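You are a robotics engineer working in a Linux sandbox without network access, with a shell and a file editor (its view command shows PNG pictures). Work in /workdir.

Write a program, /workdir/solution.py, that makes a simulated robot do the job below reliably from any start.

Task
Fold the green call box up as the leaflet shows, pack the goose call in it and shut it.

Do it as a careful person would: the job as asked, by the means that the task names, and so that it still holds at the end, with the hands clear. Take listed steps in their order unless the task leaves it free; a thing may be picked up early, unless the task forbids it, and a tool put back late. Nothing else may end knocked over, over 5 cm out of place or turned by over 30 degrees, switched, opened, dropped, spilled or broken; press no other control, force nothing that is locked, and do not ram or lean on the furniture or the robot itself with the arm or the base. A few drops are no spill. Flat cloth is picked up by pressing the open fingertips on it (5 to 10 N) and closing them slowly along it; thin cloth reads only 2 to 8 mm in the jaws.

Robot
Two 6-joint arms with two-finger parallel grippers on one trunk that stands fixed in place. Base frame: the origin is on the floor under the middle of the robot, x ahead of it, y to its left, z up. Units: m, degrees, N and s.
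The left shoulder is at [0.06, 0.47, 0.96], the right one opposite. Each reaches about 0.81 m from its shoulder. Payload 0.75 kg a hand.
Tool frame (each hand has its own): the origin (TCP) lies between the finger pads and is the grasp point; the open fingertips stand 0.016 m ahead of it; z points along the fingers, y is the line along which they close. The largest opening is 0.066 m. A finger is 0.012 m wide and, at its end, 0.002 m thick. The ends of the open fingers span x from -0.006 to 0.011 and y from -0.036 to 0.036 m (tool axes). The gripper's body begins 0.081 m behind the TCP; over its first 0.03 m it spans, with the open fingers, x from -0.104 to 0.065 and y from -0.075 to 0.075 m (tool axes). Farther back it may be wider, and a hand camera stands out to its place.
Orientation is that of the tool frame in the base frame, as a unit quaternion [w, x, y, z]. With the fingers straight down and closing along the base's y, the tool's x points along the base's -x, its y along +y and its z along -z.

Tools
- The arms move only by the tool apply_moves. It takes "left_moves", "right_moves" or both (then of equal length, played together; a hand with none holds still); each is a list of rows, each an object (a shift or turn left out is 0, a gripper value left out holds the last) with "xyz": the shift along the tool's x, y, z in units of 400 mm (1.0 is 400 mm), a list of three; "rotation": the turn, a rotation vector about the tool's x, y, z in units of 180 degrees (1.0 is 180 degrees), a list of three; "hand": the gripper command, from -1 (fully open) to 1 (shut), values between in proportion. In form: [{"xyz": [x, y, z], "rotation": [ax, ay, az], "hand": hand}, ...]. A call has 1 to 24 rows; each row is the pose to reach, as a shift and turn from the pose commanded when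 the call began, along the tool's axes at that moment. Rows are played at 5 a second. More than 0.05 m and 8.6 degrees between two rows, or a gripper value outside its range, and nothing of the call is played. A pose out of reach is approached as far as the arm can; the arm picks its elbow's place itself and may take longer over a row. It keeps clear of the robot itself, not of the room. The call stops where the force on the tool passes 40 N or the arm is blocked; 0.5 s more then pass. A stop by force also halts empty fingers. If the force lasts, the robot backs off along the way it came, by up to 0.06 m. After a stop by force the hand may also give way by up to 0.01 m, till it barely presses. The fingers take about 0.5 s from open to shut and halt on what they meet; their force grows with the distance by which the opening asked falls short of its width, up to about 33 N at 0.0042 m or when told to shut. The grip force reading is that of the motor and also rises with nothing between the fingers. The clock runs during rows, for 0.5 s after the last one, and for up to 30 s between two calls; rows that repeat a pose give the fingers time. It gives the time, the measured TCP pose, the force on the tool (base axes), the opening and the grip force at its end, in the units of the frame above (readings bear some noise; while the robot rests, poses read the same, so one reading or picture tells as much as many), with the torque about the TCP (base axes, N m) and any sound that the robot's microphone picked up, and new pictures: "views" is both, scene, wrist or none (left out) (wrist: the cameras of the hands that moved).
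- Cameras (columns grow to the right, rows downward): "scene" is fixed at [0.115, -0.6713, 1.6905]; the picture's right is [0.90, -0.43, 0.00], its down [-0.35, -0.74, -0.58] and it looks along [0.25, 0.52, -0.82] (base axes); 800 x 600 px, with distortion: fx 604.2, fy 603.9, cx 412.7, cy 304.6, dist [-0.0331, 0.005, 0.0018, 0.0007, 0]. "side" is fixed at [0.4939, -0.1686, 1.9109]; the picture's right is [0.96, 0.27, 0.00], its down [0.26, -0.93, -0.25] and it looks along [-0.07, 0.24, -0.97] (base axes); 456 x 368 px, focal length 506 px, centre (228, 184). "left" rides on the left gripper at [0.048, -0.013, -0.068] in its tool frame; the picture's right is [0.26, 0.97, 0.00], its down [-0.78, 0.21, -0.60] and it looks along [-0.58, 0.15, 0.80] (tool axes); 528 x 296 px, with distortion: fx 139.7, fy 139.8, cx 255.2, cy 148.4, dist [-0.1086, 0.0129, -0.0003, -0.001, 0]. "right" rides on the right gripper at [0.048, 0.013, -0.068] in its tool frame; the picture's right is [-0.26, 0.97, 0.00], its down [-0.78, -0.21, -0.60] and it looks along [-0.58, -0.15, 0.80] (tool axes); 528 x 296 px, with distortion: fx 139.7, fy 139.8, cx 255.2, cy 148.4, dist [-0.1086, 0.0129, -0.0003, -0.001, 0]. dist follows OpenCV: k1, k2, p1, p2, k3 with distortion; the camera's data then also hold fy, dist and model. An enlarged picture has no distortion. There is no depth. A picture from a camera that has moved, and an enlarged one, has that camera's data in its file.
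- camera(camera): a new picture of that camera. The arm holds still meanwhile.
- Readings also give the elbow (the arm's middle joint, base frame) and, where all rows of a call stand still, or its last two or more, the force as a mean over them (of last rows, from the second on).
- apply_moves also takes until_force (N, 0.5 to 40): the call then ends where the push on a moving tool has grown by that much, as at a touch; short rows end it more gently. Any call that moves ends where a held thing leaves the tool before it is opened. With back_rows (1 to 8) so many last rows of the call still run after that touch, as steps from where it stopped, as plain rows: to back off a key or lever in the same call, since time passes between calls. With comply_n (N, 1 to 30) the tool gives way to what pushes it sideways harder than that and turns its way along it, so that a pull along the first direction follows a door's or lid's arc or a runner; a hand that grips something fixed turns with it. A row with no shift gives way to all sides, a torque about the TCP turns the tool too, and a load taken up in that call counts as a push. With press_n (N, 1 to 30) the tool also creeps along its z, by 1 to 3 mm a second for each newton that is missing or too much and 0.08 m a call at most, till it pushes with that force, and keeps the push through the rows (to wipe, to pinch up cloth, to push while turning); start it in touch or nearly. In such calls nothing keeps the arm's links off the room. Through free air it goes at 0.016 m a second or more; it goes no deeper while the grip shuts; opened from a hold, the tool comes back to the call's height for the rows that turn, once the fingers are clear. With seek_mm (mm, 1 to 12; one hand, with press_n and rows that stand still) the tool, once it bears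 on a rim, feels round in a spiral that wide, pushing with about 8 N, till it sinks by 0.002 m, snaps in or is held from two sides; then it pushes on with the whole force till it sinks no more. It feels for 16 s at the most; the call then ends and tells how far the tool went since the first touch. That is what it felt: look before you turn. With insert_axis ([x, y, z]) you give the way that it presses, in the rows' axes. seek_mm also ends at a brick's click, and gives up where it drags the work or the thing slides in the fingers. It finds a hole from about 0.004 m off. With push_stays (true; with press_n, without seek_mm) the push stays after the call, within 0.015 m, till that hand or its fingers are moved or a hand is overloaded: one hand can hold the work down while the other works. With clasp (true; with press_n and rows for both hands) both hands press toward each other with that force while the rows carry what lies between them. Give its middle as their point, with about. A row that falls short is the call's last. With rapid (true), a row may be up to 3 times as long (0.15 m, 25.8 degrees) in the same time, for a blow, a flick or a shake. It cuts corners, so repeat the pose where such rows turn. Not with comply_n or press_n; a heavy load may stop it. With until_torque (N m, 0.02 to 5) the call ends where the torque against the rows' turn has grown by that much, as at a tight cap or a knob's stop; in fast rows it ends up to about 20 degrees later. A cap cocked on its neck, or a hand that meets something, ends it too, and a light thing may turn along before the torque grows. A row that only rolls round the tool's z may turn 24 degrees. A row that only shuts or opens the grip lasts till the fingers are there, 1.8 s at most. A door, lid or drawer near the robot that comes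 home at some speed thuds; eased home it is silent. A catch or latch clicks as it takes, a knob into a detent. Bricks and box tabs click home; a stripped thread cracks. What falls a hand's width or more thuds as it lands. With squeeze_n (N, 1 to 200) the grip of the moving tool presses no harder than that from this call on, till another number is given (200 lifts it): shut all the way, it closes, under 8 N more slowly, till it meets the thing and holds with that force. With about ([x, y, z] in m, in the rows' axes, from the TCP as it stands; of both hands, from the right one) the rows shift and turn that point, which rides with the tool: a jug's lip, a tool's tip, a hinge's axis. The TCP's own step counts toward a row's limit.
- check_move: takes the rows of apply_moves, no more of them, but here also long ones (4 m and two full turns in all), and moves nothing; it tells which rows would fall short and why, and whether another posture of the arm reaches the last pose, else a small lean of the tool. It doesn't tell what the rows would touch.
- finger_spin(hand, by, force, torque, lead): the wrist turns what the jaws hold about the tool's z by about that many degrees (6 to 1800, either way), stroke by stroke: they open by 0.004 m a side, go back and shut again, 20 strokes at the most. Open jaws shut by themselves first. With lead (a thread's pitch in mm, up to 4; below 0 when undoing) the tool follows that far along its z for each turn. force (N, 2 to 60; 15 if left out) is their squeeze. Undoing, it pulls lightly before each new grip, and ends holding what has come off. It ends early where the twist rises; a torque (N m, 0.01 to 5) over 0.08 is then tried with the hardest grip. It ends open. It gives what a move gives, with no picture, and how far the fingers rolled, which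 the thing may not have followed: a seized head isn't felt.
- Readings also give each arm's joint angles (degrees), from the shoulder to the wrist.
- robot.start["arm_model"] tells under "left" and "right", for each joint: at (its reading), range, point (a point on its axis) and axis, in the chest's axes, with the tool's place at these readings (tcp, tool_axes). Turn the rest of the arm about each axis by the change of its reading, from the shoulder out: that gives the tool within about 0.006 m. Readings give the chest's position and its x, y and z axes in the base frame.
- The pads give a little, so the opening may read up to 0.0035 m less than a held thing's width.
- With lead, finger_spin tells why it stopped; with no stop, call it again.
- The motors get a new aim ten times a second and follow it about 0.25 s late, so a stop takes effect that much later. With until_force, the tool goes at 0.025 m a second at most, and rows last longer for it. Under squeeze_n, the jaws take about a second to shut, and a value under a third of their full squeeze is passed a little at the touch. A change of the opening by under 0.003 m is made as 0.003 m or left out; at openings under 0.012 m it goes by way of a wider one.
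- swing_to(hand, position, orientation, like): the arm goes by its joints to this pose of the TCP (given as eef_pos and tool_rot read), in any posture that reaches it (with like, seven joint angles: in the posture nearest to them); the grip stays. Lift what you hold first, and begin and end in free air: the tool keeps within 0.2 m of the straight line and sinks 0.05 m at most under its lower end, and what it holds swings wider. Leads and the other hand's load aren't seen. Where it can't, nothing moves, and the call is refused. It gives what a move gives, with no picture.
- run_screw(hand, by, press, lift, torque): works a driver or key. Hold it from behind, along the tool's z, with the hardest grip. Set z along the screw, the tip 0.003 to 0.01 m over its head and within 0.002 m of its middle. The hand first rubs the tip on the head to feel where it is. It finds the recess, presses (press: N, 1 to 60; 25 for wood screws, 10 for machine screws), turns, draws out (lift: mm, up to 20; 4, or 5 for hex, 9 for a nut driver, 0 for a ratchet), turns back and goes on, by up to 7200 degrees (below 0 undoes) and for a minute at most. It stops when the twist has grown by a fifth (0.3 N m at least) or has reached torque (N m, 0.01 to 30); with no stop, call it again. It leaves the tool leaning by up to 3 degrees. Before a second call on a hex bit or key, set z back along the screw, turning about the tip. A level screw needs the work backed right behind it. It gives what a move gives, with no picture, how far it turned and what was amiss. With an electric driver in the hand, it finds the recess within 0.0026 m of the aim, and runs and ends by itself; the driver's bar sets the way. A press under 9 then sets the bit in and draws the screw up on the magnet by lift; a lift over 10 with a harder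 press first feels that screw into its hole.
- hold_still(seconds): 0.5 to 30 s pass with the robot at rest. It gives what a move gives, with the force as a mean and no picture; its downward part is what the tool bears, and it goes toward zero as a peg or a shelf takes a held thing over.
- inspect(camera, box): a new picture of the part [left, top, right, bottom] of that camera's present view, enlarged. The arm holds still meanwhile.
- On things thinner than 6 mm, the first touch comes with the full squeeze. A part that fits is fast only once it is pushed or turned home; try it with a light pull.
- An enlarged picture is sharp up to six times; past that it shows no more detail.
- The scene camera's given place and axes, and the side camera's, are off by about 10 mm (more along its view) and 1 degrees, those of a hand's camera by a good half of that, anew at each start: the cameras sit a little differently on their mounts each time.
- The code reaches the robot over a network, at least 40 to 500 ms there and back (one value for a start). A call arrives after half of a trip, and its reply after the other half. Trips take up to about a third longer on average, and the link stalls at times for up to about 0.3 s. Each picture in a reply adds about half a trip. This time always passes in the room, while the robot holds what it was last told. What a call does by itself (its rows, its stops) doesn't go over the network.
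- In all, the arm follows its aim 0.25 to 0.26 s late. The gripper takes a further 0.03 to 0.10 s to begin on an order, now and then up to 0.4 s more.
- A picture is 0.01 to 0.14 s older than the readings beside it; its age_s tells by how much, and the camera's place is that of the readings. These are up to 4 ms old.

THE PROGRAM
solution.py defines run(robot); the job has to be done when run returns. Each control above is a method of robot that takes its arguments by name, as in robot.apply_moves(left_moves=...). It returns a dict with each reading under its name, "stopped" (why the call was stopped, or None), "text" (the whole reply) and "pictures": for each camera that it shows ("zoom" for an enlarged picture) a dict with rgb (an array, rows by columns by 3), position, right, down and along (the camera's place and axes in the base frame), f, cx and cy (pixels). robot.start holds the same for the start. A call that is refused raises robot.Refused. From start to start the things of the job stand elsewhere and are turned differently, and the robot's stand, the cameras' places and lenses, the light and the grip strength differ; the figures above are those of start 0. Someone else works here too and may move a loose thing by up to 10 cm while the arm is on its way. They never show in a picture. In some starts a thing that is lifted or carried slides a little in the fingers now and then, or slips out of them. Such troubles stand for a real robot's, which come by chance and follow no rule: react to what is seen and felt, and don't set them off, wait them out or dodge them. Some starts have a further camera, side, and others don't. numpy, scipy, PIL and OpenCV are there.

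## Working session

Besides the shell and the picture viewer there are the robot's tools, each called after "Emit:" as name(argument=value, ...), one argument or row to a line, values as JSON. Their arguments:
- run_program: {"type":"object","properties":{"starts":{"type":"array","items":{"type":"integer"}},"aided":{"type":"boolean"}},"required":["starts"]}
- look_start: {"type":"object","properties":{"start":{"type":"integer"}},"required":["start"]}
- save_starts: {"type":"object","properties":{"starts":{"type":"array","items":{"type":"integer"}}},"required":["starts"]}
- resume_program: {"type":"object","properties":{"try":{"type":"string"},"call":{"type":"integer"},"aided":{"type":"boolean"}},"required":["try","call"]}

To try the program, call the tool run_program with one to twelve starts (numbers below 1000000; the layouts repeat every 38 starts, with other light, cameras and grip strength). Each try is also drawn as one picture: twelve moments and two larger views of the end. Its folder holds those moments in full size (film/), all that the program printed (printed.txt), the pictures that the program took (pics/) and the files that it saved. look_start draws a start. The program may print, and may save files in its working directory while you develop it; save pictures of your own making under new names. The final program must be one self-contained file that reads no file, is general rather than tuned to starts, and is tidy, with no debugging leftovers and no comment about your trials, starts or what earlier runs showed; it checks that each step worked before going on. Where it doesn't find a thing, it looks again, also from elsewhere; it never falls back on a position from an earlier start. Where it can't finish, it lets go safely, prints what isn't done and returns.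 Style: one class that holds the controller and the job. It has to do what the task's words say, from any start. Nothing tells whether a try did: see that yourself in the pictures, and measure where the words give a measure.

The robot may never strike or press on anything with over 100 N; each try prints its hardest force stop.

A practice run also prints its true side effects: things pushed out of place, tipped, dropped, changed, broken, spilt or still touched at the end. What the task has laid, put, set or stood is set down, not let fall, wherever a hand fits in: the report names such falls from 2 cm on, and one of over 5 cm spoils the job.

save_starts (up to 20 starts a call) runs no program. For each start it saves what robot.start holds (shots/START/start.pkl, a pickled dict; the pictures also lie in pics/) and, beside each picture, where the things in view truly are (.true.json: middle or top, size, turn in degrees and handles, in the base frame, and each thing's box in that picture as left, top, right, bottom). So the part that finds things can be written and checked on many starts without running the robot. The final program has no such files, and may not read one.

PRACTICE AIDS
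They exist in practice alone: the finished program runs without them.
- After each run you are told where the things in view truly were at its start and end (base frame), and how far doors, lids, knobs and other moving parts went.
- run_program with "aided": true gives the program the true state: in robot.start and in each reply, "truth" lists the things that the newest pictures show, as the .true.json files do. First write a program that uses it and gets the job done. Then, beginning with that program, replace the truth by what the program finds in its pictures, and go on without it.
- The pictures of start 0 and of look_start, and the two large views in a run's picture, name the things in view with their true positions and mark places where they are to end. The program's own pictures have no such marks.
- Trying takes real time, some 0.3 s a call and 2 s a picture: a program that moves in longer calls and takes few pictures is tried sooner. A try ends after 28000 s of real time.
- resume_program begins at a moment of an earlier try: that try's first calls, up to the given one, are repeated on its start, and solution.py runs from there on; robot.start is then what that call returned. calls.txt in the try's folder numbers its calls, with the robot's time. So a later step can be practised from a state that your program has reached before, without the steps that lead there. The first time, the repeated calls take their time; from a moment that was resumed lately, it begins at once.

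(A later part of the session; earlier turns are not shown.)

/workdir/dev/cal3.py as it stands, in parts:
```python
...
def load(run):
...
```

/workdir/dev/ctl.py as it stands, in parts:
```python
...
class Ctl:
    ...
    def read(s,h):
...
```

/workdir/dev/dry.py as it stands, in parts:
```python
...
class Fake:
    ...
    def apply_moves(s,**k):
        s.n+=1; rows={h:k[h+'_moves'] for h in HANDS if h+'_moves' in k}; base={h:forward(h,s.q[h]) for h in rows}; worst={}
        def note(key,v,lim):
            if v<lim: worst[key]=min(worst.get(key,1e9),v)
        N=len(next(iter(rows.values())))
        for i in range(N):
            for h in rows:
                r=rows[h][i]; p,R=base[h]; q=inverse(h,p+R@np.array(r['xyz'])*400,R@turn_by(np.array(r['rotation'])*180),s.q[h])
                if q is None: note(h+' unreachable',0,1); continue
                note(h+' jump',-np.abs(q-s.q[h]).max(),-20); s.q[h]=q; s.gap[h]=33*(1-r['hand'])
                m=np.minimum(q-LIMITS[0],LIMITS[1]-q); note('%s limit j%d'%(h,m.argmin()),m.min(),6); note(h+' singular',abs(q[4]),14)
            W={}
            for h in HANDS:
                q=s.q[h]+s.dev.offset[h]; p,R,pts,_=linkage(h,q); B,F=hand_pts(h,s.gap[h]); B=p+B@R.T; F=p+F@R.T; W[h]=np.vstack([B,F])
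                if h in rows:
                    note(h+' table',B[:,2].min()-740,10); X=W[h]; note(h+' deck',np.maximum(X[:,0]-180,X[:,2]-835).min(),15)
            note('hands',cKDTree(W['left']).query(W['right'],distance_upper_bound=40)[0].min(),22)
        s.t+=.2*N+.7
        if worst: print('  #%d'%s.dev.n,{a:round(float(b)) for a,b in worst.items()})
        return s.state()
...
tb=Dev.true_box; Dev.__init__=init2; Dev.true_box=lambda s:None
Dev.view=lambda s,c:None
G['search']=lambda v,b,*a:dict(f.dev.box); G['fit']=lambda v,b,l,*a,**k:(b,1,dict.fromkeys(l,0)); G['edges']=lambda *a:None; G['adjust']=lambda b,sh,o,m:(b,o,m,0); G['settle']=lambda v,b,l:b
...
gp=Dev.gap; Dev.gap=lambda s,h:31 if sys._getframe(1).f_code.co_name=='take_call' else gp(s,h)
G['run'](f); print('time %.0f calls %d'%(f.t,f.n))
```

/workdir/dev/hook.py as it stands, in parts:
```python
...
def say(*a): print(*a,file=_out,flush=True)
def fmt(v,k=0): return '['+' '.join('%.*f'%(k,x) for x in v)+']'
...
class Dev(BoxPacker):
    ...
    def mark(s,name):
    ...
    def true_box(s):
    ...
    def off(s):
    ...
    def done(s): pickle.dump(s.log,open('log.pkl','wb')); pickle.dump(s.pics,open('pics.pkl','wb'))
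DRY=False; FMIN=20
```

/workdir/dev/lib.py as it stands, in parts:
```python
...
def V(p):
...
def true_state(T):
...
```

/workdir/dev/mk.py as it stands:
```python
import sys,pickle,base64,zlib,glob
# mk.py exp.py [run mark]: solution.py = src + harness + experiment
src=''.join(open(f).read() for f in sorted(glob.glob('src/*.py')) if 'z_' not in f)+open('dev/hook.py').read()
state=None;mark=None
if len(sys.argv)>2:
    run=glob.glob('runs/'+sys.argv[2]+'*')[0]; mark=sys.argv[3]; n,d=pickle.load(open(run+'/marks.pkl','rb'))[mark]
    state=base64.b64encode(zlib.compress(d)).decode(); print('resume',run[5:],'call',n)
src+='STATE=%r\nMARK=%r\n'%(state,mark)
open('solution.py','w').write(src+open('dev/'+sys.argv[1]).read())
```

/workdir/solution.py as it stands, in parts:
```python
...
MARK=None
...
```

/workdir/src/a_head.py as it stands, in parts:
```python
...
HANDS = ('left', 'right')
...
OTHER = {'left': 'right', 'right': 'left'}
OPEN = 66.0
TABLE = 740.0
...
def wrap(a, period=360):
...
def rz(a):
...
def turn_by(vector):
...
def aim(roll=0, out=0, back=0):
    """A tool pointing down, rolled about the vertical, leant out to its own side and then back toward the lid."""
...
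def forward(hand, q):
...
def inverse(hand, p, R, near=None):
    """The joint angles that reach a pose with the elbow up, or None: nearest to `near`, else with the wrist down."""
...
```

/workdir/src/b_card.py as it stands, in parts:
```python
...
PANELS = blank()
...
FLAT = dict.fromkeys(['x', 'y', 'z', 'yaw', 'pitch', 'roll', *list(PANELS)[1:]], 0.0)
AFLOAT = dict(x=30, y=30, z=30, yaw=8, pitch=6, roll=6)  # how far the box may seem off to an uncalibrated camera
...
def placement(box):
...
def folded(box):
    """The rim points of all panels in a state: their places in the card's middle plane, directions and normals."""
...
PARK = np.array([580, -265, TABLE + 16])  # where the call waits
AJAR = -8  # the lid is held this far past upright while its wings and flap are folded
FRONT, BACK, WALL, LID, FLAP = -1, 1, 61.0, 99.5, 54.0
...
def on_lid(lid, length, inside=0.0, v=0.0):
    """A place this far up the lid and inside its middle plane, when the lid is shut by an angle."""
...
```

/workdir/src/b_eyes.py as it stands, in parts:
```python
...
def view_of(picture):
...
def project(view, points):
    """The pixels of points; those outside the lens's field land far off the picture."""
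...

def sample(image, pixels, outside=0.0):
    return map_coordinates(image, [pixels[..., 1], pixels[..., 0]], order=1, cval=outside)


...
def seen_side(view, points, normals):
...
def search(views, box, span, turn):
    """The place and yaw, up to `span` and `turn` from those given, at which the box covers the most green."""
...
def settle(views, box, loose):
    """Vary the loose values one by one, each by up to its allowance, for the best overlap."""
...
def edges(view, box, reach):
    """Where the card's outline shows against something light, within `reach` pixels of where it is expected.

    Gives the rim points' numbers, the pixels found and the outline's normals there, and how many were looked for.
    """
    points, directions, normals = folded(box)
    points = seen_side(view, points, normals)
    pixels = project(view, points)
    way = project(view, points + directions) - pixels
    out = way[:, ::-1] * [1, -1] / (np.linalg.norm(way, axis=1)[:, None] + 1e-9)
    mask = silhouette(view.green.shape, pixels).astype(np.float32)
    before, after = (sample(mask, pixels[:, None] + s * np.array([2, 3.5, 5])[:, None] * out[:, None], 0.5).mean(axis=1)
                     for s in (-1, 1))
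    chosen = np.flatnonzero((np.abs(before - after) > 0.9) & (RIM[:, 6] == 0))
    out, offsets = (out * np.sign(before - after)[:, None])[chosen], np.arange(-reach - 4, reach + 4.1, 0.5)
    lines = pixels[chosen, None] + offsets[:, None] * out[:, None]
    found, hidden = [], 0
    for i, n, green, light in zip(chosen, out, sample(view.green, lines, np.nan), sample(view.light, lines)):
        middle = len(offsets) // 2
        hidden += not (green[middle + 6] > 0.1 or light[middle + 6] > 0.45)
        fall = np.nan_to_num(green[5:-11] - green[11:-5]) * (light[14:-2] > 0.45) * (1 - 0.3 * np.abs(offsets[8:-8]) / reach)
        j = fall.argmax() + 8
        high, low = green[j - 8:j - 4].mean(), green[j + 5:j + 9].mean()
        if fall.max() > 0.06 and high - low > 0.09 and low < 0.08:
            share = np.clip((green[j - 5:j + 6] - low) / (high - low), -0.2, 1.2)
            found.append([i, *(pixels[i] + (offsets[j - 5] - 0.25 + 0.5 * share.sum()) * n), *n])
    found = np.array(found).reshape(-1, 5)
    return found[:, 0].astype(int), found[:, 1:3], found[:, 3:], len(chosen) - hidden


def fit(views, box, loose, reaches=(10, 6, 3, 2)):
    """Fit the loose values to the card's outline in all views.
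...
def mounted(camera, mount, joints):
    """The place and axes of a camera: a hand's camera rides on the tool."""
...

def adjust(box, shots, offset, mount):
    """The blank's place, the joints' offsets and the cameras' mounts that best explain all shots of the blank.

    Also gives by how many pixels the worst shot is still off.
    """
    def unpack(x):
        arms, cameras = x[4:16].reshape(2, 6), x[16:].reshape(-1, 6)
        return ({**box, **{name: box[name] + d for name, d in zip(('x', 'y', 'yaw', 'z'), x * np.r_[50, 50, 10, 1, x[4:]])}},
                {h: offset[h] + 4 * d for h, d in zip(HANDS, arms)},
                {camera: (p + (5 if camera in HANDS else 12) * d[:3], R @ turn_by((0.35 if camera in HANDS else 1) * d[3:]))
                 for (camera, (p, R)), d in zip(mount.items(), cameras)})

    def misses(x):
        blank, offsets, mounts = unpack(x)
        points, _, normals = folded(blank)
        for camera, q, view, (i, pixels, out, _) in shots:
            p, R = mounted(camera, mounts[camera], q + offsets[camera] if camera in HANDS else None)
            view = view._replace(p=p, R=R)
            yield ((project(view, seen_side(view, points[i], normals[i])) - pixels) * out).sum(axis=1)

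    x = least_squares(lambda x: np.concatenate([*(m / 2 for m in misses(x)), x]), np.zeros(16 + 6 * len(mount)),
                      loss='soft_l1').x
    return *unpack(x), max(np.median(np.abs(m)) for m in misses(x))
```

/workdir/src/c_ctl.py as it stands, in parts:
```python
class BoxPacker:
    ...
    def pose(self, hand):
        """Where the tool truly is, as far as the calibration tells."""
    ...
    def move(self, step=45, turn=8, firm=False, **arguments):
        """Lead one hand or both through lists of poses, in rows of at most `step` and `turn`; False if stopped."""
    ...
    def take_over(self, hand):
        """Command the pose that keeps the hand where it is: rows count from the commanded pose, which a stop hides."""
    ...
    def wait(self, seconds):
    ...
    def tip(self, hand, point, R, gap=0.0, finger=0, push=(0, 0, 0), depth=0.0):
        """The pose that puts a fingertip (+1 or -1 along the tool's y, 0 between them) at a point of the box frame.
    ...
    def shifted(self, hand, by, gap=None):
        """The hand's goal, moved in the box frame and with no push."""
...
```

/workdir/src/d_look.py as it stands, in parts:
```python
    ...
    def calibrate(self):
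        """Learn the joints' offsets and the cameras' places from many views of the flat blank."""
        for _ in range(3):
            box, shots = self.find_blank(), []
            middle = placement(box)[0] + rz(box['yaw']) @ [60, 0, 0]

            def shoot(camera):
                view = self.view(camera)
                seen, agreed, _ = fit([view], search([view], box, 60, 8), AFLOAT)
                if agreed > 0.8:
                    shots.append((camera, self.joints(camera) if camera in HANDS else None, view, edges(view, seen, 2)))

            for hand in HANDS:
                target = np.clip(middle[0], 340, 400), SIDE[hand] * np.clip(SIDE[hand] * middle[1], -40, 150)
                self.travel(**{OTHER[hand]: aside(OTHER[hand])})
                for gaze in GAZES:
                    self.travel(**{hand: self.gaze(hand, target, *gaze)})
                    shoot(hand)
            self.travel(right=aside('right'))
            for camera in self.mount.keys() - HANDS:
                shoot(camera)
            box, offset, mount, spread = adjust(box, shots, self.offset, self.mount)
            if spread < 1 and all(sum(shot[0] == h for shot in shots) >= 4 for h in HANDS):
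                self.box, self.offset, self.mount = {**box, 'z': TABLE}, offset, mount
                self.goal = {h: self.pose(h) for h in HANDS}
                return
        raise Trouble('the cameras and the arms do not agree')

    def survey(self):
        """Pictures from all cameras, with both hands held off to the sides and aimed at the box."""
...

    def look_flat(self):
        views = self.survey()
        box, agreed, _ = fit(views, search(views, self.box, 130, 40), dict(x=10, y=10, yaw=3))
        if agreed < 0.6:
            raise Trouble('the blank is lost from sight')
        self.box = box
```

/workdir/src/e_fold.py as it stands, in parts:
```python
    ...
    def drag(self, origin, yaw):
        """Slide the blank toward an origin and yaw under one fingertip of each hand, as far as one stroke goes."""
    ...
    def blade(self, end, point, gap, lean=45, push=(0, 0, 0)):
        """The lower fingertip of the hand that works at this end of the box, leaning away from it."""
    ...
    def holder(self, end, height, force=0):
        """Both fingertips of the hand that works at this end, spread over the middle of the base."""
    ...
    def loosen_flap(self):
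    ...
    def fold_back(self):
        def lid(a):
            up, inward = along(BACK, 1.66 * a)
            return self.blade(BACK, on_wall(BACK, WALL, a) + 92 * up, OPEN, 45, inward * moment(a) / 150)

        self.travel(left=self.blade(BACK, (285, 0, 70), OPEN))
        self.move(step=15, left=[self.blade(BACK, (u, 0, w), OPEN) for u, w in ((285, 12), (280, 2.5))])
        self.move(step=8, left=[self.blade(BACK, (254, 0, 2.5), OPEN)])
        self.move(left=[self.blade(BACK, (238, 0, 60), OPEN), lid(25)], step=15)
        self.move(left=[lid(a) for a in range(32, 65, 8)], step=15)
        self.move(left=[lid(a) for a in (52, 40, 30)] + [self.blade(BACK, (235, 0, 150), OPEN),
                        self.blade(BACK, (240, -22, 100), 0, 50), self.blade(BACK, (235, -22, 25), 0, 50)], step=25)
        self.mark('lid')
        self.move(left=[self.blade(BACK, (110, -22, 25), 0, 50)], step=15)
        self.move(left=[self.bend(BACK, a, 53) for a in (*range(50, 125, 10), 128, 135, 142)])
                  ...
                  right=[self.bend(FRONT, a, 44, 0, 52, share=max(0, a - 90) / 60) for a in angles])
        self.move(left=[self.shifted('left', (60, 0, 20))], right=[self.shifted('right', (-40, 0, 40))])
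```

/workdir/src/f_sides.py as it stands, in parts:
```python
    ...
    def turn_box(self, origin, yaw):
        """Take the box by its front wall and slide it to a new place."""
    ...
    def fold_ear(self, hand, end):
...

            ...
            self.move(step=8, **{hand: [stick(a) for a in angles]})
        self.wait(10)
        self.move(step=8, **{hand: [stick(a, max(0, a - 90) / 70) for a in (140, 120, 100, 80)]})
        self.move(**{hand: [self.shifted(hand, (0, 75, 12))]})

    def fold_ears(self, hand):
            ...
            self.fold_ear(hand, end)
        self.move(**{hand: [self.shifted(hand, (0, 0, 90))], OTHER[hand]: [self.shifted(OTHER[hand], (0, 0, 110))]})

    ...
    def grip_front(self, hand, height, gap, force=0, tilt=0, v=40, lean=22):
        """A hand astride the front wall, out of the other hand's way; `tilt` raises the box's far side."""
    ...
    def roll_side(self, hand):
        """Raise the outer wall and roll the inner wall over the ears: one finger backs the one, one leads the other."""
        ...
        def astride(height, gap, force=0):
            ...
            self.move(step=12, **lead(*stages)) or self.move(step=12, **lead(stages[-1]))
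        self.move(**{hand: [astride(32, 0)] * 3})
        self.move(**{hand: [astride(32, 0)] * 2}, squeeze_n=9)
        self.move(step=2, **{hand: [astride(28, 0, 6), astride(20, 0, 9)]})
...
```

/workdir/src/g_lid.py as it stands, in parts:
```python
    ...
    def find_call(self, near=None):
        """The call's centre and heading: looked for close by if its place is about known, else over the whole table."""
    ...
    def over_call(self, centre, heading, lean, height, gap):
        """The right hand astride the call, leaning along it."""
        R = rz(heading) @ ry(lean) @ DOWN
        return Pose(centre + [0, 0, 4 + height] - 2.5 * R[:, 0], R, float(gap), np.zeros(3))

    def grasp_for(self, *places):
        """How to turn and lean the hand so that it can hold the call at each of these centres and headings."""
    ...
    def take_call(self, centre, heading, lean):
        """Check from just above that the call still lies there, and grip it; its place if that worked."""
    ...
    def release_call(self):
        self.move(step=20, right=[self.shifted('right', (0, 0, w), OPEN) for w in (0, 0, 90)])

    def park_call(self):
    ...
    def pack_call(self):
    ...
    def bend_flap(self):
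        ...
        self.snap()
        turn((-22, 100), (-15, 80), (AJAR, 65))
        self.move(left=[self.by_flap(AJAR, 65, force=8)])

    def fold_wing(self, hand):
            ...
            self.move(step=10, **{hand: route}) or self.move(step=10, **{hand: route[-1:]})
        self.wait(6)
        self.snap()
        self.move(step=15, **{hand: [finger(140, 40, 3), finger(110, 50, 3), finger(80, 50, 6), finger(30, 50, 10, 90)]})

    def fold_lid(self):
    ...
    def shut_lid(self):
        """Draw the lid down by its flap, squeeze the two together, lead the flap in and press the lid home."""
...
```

View /tmp/t.png

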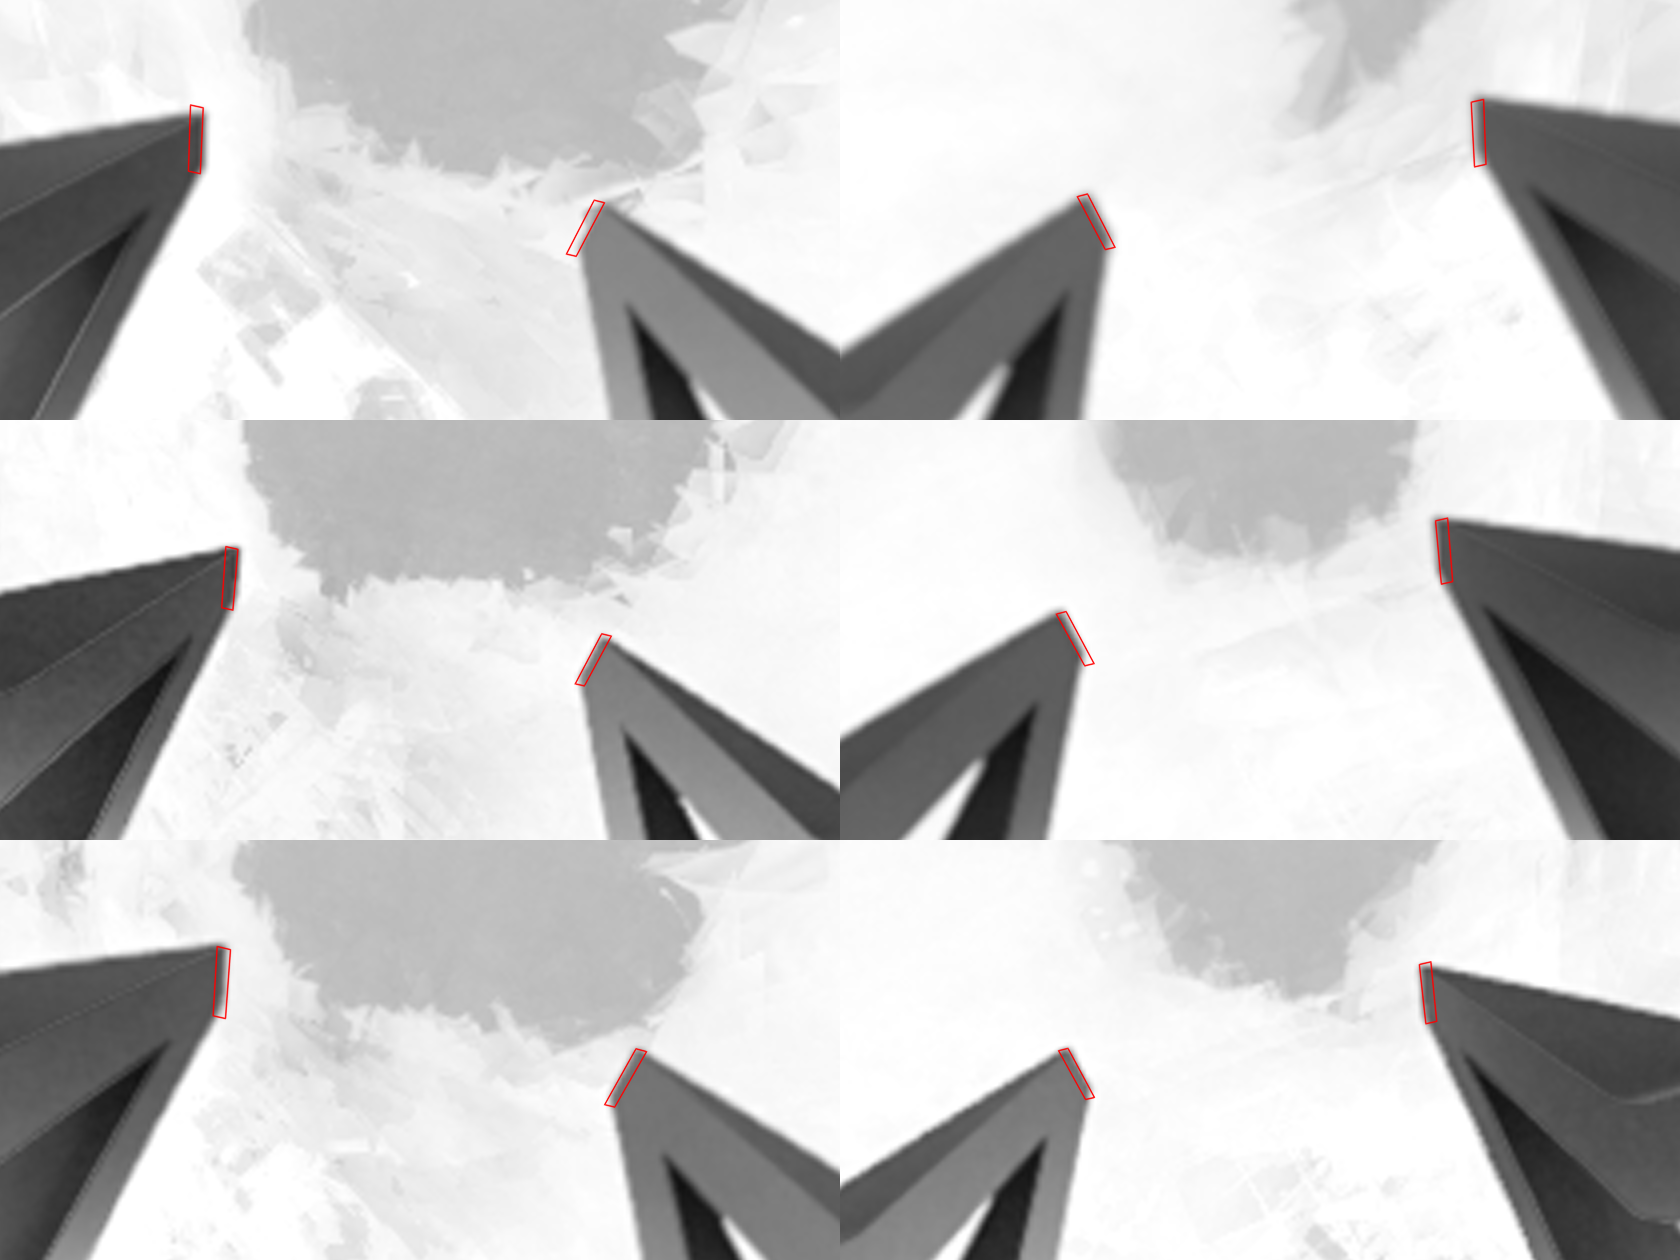

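```bash
cd /workdir && cat > /tmp/f2.py <<'E'
exec(open('/workdir/dev/lib.py').read()); np.set_printoptions(precision=3)
def model(g):
    x0,x1,yi,yo,a0,ci,a1,bo=g; L=[]
    for s in (1,-1):
        for t in np.arange(3,28,2.):
            L.append(([x0-a0*t,s*(yi+ci*t),16-t],s*np.array([-a0,s*ci,-1]))); L.append(([x1+a1*t,s*(yo+bo*t),16-t],-s*np.array([a1,s*bo,-1])))
        for x in np.linspace(x0+3,x1-3,5): L.append(([x,s*yi,16],s*np.array([-1.,0,0])))
    return map(np.array,zip(*L))
def find(v,light,g,reach):
    P,D=model(g); px=project(v,P); w=project(v,P+D)-px; n=w[:,::-1]*[1,-1]/np.linalg.norm(w,axis=1)[:,None]
    c=project(v,np.array([[2.5,37*np.sign(p[1]),2] for p in P])); n*=np.sign(((px-c)*n).sum(1))[:,None]
    o=np.arange(-reach-3,reach+3.1,.25); prof=sample(light,px[:,None]+o[:,None]*n[:,None]); j=(prof[:,16:-8]-prof[:,8:-16]).argmax(1)+12; F=[]
    for k,(r,jj) in enumerate(zip(prof,j)):
        lo,hi=r[jj-12:jj-8].mean(),r[jj+9:jj+13].mean(); F.append(px[k]+n[k]*(o[jj+8]+.125-.25*((r[jj-8:jj+9]-lo)/(hi-lo)).sum()))
    return np.array(F),n
C=[]
for run in ('047_start0','047_start8','047_start19'):
    P=pickle.load(open('runs/'+run+'/pics.pkl','rb'))
    for h in HANDS:
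        S=[p for p in P if p['camera']==h]; light=np.percentile(np.array([view_of(p['picture']).light for p in S[1:9]]),80,axis=0)
        C.append((view_of(S[0]['picture'])._replace(p=P[-1]['mount'][h][0],R=P[-1]['mount'][h][1]),light))
g=np.array([-3.5,8.5,33,35,.34,.0,.34,.37]); X=np.zeros((6,3))
for reach in (6,3,2):
    F=[find(v._replace(p=v.p+x),l,g,reach) for (v,l),x in zip(C,X)]
    def res(z):
        P,_=model(z[:8]); return np.r_[np.concatenate([((project(v._replace(p=v.p+x),P)-f)*n).sum(1) for (v,_),x,(f,n) in zip(C,z[8:].reshape(6,3),F)]),z[8:]/4,(z[:4]-[-3.5,8.5,33,35])/[2,2,.1,2]]
    r=least_squares(res,np.r_[g,X.ravel()],loss='soft_l1',f_scale=.3); g,X=r.x[:8],r.x[8:].reshape(6,3); print(g,np.sqrt((r.fun[:-22]**2).mean()))
print(X); print(r.fun[:-22].reshape(6,2,-1).mean(0).round(1))
E
python3 /tmp/f2.py
```

```text
[-1.085  8.189 33.001 35.06   0.362  0.095  0.194  0.52 ] 0.3843268629033286
[-1.511  8.16  33.    35.103  0.337  0.089  0.205  0.42 ] 0.3269109088855383
[-1.511  8.163 33.    35.136  0.338  0.089  0.203  0.428] 0.32182601579989395
[[-0.309 -1.306  1.46 ]
 [-0.55  -0.543  0.143]
 [ 0.463 -0.152 -1.03 ]
 [-0.843  0.637  0.169]
 [-0.464  0.454  0.094]
 [ 0.384  0.319 -0.782]]
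[[-0.1 -0.   0.  -0.   0.   0.   0.   0.   0.   0.  -0.   0.1 -0.   0.  -0.   0.1  0.   0.1  0.   0.   0.   0.1 -0.   0.1  0.   0.2  0.   0.1  0.1  0.2  0.1]
 [-0.1  0.   0.   0.  -0.  -0.1  0.   0.   0.1 -0.   0.   0.1 -0.   0.   0.  -0.1 -0.  -0.1  0.1 -0.1  0.1 -0.  -0.1 -0.2 -0.1 -0.1 -0.1 -0.1 -0.1 -0.1 -0.1]]
```

```bash
cd /workdir && python3 - <<'E'
s=open('src/b_eyes.py').read()
a=s.index("def adjust(")
s=s[:a]+'''def on_fingers(views, mount):
    """The mount of a hand's camera, shifted so that the open fingers show where they do in all its views."""
    points, directions = np.moveaxis(np.array(
        [(start + t * np.array(way), s * sense * np.array(way)) for s in (1, -1) for start, way, sense, steps in (
            ((-1.5, 33 * s, 16), (-0.338, 0.089 * s, -1), 1, range(3, 28, 2)),
            ((8.2, 35.1 * s, 16), (0.203, 0.428 * s, -1), -1, range(3, 28, 2)),
            ((0, 33 * s, 16), (1, 0, 0), -1, range(1, 6))) for t in steps]), 1, 0)
    view, light = views[0]._replace(p=mount[0], R=mount[1]), np.percentile([v.light for v in views], 80, axis=0)
    for reach in (14, 8, 4, 2):
        pixels, out = outward(view, points, directions)
        lines = pixels[:, None] + np.arange(-reach, reach + 0.1, 0.25)[:, None] * out[:, None]
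        rise = sample(light, lines + out[:, None]) - sample(light, lines - out[:, None])
        found = lines[np.arange(len(lines)), rise.argmax(axis=1)]
        view = view._replace(p=least_squares(lambda p: ((project(view._replace(p=p), points) - found) * out).sum(axis=1),
                                             view.p, loss='soft_l1', f_scale=0.5).x)
    return view.p, view.R


def adjust(box, shots, offset, mount):
    """The blank's place, the joints' offsets and the cameras' mounts that best explain all shots of the blank.

    A hand's camera may only swivel about the fingertips. Also gives by how many pixels the worst shot is still off.
    """
    def moved(camera, d):
        (p, R), tips = mount[camera], np.array([2.5, 0, 16])
        if camera in HANDS:
            return tips + turn_by(0.4 * d[3:]) @ (p - tips) + 0.15 * d[:3], turn_by(0.4 * d[3:]) @ R
        return p + 12 * d[:3], turn_by(d[3:]) @ R

    def unpack(x):
        return ({**box, 'x': box['x'] + 50 * x[0], 'y': box['y'] + 50 * x[1], 'yaw': box['yaw'] + 10 * x[2]},
                {h: offset[h] + 4 * d for h, d in zip(HANDS, x[3:15].reshape(2, 6))},
                {camera: moved(camera, d) for camera, d in zip(mount, x[15:].reshape(-1, 6))})

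    def misses(x):
        blank, offsets, mounts = unpack(x)
        points, _, normals = folded(blank)
        for camera, q, view, (i, pixels, out, _) in shots:
            p, R = mounted(camera, mounts[camera], q + offsets[camera] if camera in HANDS else None)
            view = view._replace(p=p, R=R)
            yield ((project(view, seen_side(view, points[i], normals[i])) - pixels) * out).sum(axis=1)

    x = least_squares(lambda x: np.concatenate([*(m / 2 for m in misses(x)), x]), np.zeros(15 + 6 * len(mount)),
                      loss='soft_l1', ftol=1e-5).x
    return *unpack(x), max(np.median(np.abs(m)) for m in misses(x))
'''
s=s.replace('''    pixels = project(view, points)
    way = project(view, points + directions) - pixels
    out = way[:, ::-1] * [1, -1] / (np.linalg.norm(way, axis=1)[:, None] + 1e-9)
''','''    pixels, out = outward(view, points, directions)
''').replace('''def sample(image''','''def outward(view, points, directions):
    """The pixels of points on an outline, and the outline's normals there."""
    pixels = project(view, points)
    way = project(view, points + directions) - pixels
    return pixels, way[:, ::-1] * [1, -1] / (np.linalg.norm(way, axis=1)[:, None] + 1e-9)


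def sample(image''')
open('src/b_eyes.py','w').write(s)
s=open('src/d_look.py').read()
s=s.replace("""            box, offset, mount, spread = adjust(box, shots, self.offset, self.mount)
            if spread < 1 and all(sum(shot[0] == h for shot in shots) >= 4 for h in HANDS):
                self.box, self.offset, self.mount = {**box, 'z': TABLE}, offset, mount
                self.goal = {h: self.pose(h) for h in HANDS}
                return
""","""            views = {h: [view for camera, _, view, _ in shots if camera == h] for h in HANDS}
            if min(map(len, views.values())) < 4:
                continue
            self.mount.update({h: on_fingers(views[h], self.mount[h]) for h in HANDS})
            box, offset, mount, spread = adjust(box, shots, self.offset, self.mount)
            if spread < 1.2:
                self.box, self.offset, self.mount = box, offset, mount
                self.goal = {h: self.pose(h) for h in HANDS}
                return
""")
open('src/d_look.py','w').write(s)
E
cat > /tmp/f3.py <<'E'
exec(open('/workdir/dev/lib.py').read())
class C(BoxPacker):
    def __init__(s): s.box={**FLAT,'x':338,'y':55,'z':TABLE,'yaw':92}
c=C(); W=[('left',c.blade(BACK,(266,0,2),OPEN,53)),('right',c.blade(FRONT,(-112,22,2),OPEN,53)),('left',c.holder(BACK,3)),('right',c.holder(FRONT,3))]
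c.box.update(x=390,y=0,yaw=0)
for h in HANDS: W+=[(h,c.tip(h,(50,100,15),aim(-90,52))),(h,c.grip_front(h,33,0)),(h,c.tip(h,(3,95,30),aim(back=-18))),(h,c.tip(h,on_lid(-8,55,0,100),aim(-90,68,8)))]
for run in sys.argv[1:]:
    P=pickle.load(open(run+'/pics.pkl','rb')); res=[]; Z={h:np.zeros(6) for h in HANDS}
    SV=[p for p in P if p['after']==['parked']][-4:]
    for after in ([],['turned']):
        S=[p for p in P if p['after']==after][4:]; tb=true_state(S[0]['truth']); tb={**FLAT,**{k:tb[k] for k in('x','y','z','yaw')}}; shots=[]; mount=dict(P[0]['mount'])
        for p in S:
            v=V(p); b,a,_=fit([v],search([v],tb,60,8),AFLOAT)
            if a>.8: shots.append((p['camera'],p['q'].get(p['camera']),v,edges(v,b,2)))
        for h in HANDS: mount[h]=on_fingers([s[2] for s in shots if s[0]==h],mount[h])
        t=time.time(); b,off,m,sp=adjust(tb,shots,Z,mount); print(run,len(shots),'spread %.2f'%sp,*[m[h][0]-P[0]['mount'][h][0] for h in HANDS],*off.values(),'t %.1f'%(time.time()-t))
        vs=[V({**p,'offset':off,'mount':m}) for p in SV]; t2=true_state(SV[0]['truth']); t2={**FLAT,**{k:t2[k] for k in('x','y','z','yaw')}}
        b,a,_=fit(vs,t2,dict(x=10,y=10,yaw=3))
        if not res: Q=[inverse(h,p.p,p.R)-off[h] for h,p in W]
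        res.append(np.array([rz(t2['yaw']-b['yaw'])@(forward(h,q+off[h])[0]+forward(h,q+off[h])[1]@[2.5,0,16]-placement(b)[0]) for (h,_),q in zip(W,Q)]))
    d=res[1]-res[0]; print('  rms',np.sqrt((d**2).mean(0)),'mean',d.mean(0),'max',np.abs(d).max(0))
E
python3 /tmp/f3.py runs/047_start{0,8,19}
```

```text
runs/047_start0 18 spread 1.05 [1.8 3.6 0.3] [  2.1   2.4 -16. ] [-0.2  0.3 -0.2  1.6 -0.9  0.5] [ 0.2  1.5 -1.3 -0.2  0.1  1.2] t 1.4
runs/047_start0 18 spread 0.76 [2.7 2.3 0.9] [  5.1  -4.  -10.8] [ 0.5  0.3 -0.3  1.6 -0.8  1. ] [ 0.4  1.4 -1.  -0.2  0.1  1.2] t 1.5
  rms [1.7 2.9 0.5] mean [ 1.2  2.  -0.1] max [2.6 4.9 0.8]
runs/047_start8 18 spread 0.86 [ 2.3 -1.8  5.6] [  3.4  -0.4 -10.3] [ 1.6 -1.   0.6 -2.3 -0.5  0.2] [ 0.5  0.8 -0.5 -1.4  0.3 -2.5] t 2.1
runs/047_start8 18 spread 0.47 [ 3.7 -0.2 -3.4] [-1.9 -1.9  3.4] [ 0.8  0.2 -0.1 -2.7 -0.1 -0.2] [ 0.7 -0.3 -0.1 -1.3 -0.3 -2.3] t 1.4
  rms [2.2 7.9 7.5] mean [-0.7 -7.6  0.8] max [ 3.6 10.4 10.1]
runs/047_start19 17 spread 0.47 [ 2.2 -0.9  0.5] [ 3.3  1.  -5.7] [ 0.1  0.9 -0.4 -1.2  1.3 -1.3] [-0.7 -0.4  0.4  3.8 -0.4 -3.1] t 1.8
runs/047_start19 18 spread 0.48 [ 1.3  0.6 -0.1] [3.2 0.9 3.5] [-0.3  0.7  0.2 -1.2  1.  -1.7] [-0.7 -1.1  0.8  4.  -0.6 -3.5] t 2.0
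  rms [0.9 2.9 3.6] mean [-0.5 -2.2  1.7] max [1.8 4.7 5.9]
```

```bash
cd /workdir && cat > /tmp/f4.py <<'E'
exec(open('/workdir/dev/lib.py').read())
P=pickle.load(open('runs/047_start0/pics.pkl','rb'))
for h in HANDS:
    v=view_of([p for p in P if p['camera']==h][0]['picture'])._replace(p=P[0]['mount'][h][0],R=P[0]['mount'][h][1])
    for s in (1,-1):
        for start,way,sense in (((-1.5, 33 * s, 16), (-0.338, 0.089 * s, -1), 1),((8.2, 35.1 * s, 16), (0.203, 0.428 * s, -1), -1),((0, 33 * s, 16), (1, 0, 0), -1)):
            px,out=outward(v,np.array([start])+4*np.array(way),s*sense*np.array([way])); print(h,s,sense,((px-project(v,np.array([2.5,37*s,2])))*out).sum())
E
python3 /tmp/f4.py
```

```text
left 1 1 -11.043629846047132
left 1 -1 -13.817161340319803
left 1 -1 -15.794814482317403
left -1 1 -9.726228067550283
left -1 -1 -15.87291118862666
left -1 -1 -12.598360797949828
right 1 1 -9.96014253906412
right 1 -1 -15.873299435078943
right 1 -1 -12.875004911598575
right -1 1 -11.020646947787554
right -1 -1 -13.87070542597595
right -1 -1 -15.565841041232346
```

```bash
cd /workdir && sed -i 's/\[(start + t \* np.array(way), s \* sense \* np.array(way))/[(start + t * np.array(way), -s * sense * np.array(way))/' src/b_eyes.py && python3 /tmp/f3.py runs/047_start{0,8,19}
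```

```text
runs/047_start0 18 spread 0.66 [-0.7  2.9  3.2] [ 0.4 -3.9  1.3] [-0.4 -0.1 -0.1  1.6 -1.   0.3] [-0.1  0.1 -0.2 -0.2 -0.3  0.7] t 1.0
runs/047_start0 18 spread 0.52 [-0.8  2.9  3.1] [ 0.6 -3.8  0.9] [-0.4 -0.2 -0.   1.6 -0.9  0.4] [-0.1  0.1 -0.2 -0.2 -0.4  0.6] t 1.0
  rms [0.6 0.6 0.4] mean [-0.3  0.5  0.4] max [1.1 0.9 0.6]
runs/047_start8 18 spread 0.87 [ 5.4 -2.9 -3.4] [-0.6  1.2 -1.8] [ 1.2  0.3 -0.3 -2.5 -0.   0.1] [ 0.8 -0.2  0.1 -1.3 -0.2 -2.4] t 1.3
runs/047_start8 18 spread 0.61 [ 5.2 -2.6 -3.5] [-0.5  1.3 -2.3] [ 1.   0.2 -0.1 -2.7 -0.   0. ] [ 0.8  0.2 -0.4 -1.4 -0.1 -2.2] t 0.9
  rms [0.6 0.5 0.7] mean [ 0.2 -0.3 -0.5] max [1.3 1.  1.2]
runs/047_start19 17 spread 0.32 [-1.5 -0.1  5.6] [ 5.4  3.  -5.7] [-0.  -0.1  0.3 -1.1  0.9 -1.7] [-1.  -0.4  0.4  3.8 -0.4 -3.3] t 1.2
runs/047_start19 18 spread 0.24 [-1.5  0.   5.8] [ 5.9  3.4 -6.5] [ 0.  -0.2  0.5 -1.1  0.8 -1.5] [-0.9 -0.2  0.3  3.9 -0.3 -3.4] t 1.2
  rms [0.3 0.6 0.4] mean [ 0.2  0.4 -0.3] max [0.7 0.9 0.8]
```

```bash
cd /workdir && python3 - <<'E'
def sub(f,a,b,n=1):
    s=open(f).read(); assert a in s,(f,a); open(f,'w').write(s.replace(a,b) if n==0 else s.replace(a,b,n))
sub('src/d_look.py','spread < 1.2','spread < 2')
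s=open('src/d_look.py').read(); a=s.index("    def look_flat(")
s=s[:a]+'''    def look(self, **unsure):
        """Find the box again, and the angles of its creases: those named may be so far from what is expected."""
        loose = {'x': 12, 'y': 12, 'yaw': 5, **{name: unsure.get(name.replace(' ', '_'), 4) for name in list(PANELS)[1:]}}
        views = self.survey()
        for span, turn in ((30, 12), (130, 40)):
            box = settle(views, search(views, self.box, span, turn), {n: a for n, a in loose.items() if a > 4})
            box, agreed, self.sure = fit(views, box, loose)
            if agreed > 0.7:
                self.box = box
                return agreed
        return 0
'''
open('src/d_look.py','w').write(s)
sub('src/e_fold.py',"""right=[self.shifted('right', (-40, 0, 40))])
""","""right=[self.shifted('right', (-40, 0, 40))])
        self.box.update({'front': 88, 'back': 83, 'lid': -15, **{h + ear: a for h in HANDS for ear, a in ((' front ear', -13), (' back ear', -4))}})
""")
sub('src/f_sides.py',"""        self.move(**{hand: [self.shifted(hand, (0, 0, 90))], OTHER""","""        self.box.update({'front': 72, 'back': 69, hand + ' front ear': 103, hand + ' back ear': 96})
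        self.move(**{hand: [self.shifted(hand, (0, 0, 90))], OTHER""")
sub('src/f_sides.py',"""        self.move(**{hand: [astride(32, 0)] * 3})
""","""        self.box.update({'front': 89, 'back': 89, hand + ' top': 94, hand + ' inner': 86,
                         **{hand + name: 90 for name in (' outer', ' front ear', ' back ear')}})
        self.move(**{hand: [astride(32, 0)] * 3})
""")
sub('src/g_lid.py',"""        turn((-22, 100), (-15, 80), (AJAR, 65))
""","""        turn((-22, 100), (-15, 80), (AJAR, 65))
        self.box['flap'] = 60
""")
sub('src/g_lid.py',"""        self.wait(6)
""","""        self.wait(6)
        self.box[hand + ' wing'] = 95
""")
sub('src/g_lid.py',"""        self.wait(10)
""","""        self.wait(10)
        self.box.update(lid=91, flap=88)
""")
sub('src/g_lid.py',"centre + [0, 0, 4 + height]","centre + [0, 0, 5 + height]")
sub('src/g_lid.py',"""        self.move(step=20, right=[self.shifted('right', (0, 0, w), OPEN) for w in (0, 0, 90)])
""","""        route = [self.shifted('right', (0, 0, w), OPEN) for w in (1, 1, 90)]
        self.move(step=20, right=route) or self.move(step=20, right=route)
""")
s=open('dev/dry.py').read()
s=s.replace("            note('hands'","""            if s.travelling:
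                P=G['folded'](s.dev.box)[0]; M=np.array([P[G['OWNER']==k].mean(0) for k in range(len(G['RIMS']))])[G['OWNER']]; P=np.vstack([P+t*(M-P) for t in (0,.2,.4,.6,.8)])
                for h in rows: note(h+' box',cKDTree(P).query(W[h],distance_upper_bound=40)[0].min(),18)
            note('hands'""")
s=s.replace("G['run'](f)","""tr=Dev.travel; f.travelling=False
def trav(s,**k):
    f.travelling=True; r=tr(s,**k); f.travelling=False; return r
Dev.travel=trav
G['run'](f)""")
s=s.replace("if worst: print('  #%d'%s.dev.n,","if worst: print('  #%d'%s.dev.n,[fr.name+':%d'%fr.lineno for fr in __import__('traceback').extract_stack() if fr.filename=='<string>' and fr.name not in('call','play','move','travel','run','<lambda>')][-1:],")
open('dev/dry.py','w').write(s)
E
cat > dev/s8.py <<'E'
def run(robot):
    global FMIN; FMIN=16
    c=Dev(robot)
    def look(**k):
        a=c.look(**k)
        if DRY: return
        seen=dict(c.box); c.true_box(); true=dict(c.box); c.box=seen if a else true
        d={n:seen[n]-true[n] for n in seen}
        say('  look %.2f'%a,fmt([d['x'],d['y'],wrap(d['yaw'])],1),{n:(round(seen[n]),round(true[n]),round(c.sure[n])) for n in list(PANELS)[1:] if abs(d[n])>5})
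        if a and np.hypot(d['x'],d['y'])>8: say('  LOOK WRONG'); c.box=true
    def cal():
        for h in HANDS: c.take_over(h)
        c.calibrate(); say('offset',*[fmt(c.offset[h],2) for h in HANDS]); c.off()
    def turn():
        for i in range(6):
            look()
            if abs(c.yaw-95)<6 and np.hypot(c.box['x']-335,c.box['y']-50)<25: break
            c.drag(np.array([335,50,740.]),95)
    def ears(h): c.fold_ears(h); look(front=15,back=15,**{h+'_front_ear':40,h+'_back_ear':40})
    def side(h): c.roll_side(h); look(front=15,back=15,**{h+'_outer':20})
    def pack():
        centre=PARK
        for i in range(5):
            centre,heading=c.find_call(centre); turn,lean=c.grasp_for((centre,heading))
            held=c.take_call(centre,heading+turn,lean)
            if held and c.move(step=25,right=[c.over_call(*held,lean,75,0)]) and c.pack_call(): break
            centre=c.pose('right').p; c.release_call()
        look(lid=10)
    steps=[('cal',cal),('parked',c.park_call),('turned',turn),('loose',lambda:(c.loosen_flap(),look(lid=8))),('front',c.fold_front),
      ('walls',lambda:(c.fold_back(),look(front=20,back=20,lid=20,flap=10))),('faced',lambda:(c.turn_box(np.array([385,0,740.]),0),look())),
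      ('earsL',lambda:ears('left')),('earsR',lambda:ears('right')),('sideL',lambda:side('left')),('sideR',lambda:side('right')),
      ('wings',lambda:(c.fold_lid(),look(lid=15,flap=25,left_wing=30,right_wing=30))),
      ('packed',pack),('shut',lambda:(c.shut_lid(),look(lid=20)))]
    names=[None]+[n for n,_ in steps]
    try:
        for n,f in steps[names.index(MARK):]:
            f(); c.mark(n)
    finally: c.done()
E
sed -i '/self.snap()/d' src/*.py; python3 dev/mk.py s8.py && python3 dev/dry.py 8
```

```text
Traceback (most recent call last):
  File "/workdir/dev/dry.py", line 73, in <module>
    G['run'](f); print('time %.0f calls %d'%(f.t,f.n))
    ~~~~~~~~^^^
  File "<string>", line 1259, in run
  File "<string>", line 1235, in cal
  File "<string>", line 705, in calibrate
  File "<string>", line 445, in on_fingers
AttributeError: 'NoneType' object has no attribute '_replace'
```

```bash
cd /workdir && sed -i "s/^Dev.view=lambda s,c:None/Dev.view=lambda s,c:None; G['on_fingers']=lambda v,m:m/" dev/dry.py && python3 dev/dry.py 8
```

```text
== cal call 22 t=46
== parked call 29 t=62
  #32 ['drag:780'] {'right deck': 13}
== turned call 35 t=76
  #37 ['loosen_flap:832'] {'right table': 8}Traceback (most recent call last):
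  File "/workdir/dev/dry.py", line 73, in <module>
    G['run'](f); print('time %.0f calls %d'%(f.t,f.n))
    ~~~~~~~~^^^
  File "<string>", line 1259, in run
  File "<string>", line 1251, in <lambda>
  File "<string>", line 833, in loosen_flap
  File "<string>", line 818, in get_under
Trouble: no fingertip gets under the blank
```

```bash
cd /workdir && sed -n 832p solution.py; python3 - <<'E'
s=open('/workdir/dev/dry.py').read()
s=s.replace("Dev.view=lambda s,c:None;","Dev.miss=lambda s,h:np.zeros(3); Dev.view=lambda s,c:None;").replace("note(h+' table',B[:,2].min()-740,10)","note(h+' table',B[:,2].min()-740,5)")
open('/workdir/dev/dry.py','w').write(s)
E
python3 dev/dry.py 8
```

```text
        self.move(step=4, right=[self.holder(FRONT, 6, 12)])
== cal call 22 t=46
== parked call 29 t=62
  #32 ['drag:780'] {'right deck': 13}
== turned call 35 t=76
== loose call 45 t=98
  #51 ['get_under:813'] {'right table': 4}
== under call 54 t=117
  #59 ['fold_front:849'] {'right table': 3}
== front call 60 t=125
== lid call 66 t=141
== both call 68 t=146
== walls call 72 t=181
== faced call 77 t=195
== earsL call 97 t=255
== earsR call 117 t=316
  #130 ['roll_side:966'] {'left jump': -24}
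== sideL call 142 t=364
  #151 ['roll_side:966'] {'right jump': -24}
== sideR call 163 t=405
== held call 171 t=424
== wingL call 178 t=444
  #182 ['turn:1097'] {'left deck': 7}
== flap call 185 t=457
== wings call 196 t=484
  #200 ['pack_call:1062'] {'right box': 14}
== packed call 205 t=509
== shut call 224 t=567
time 567 calls 224
```

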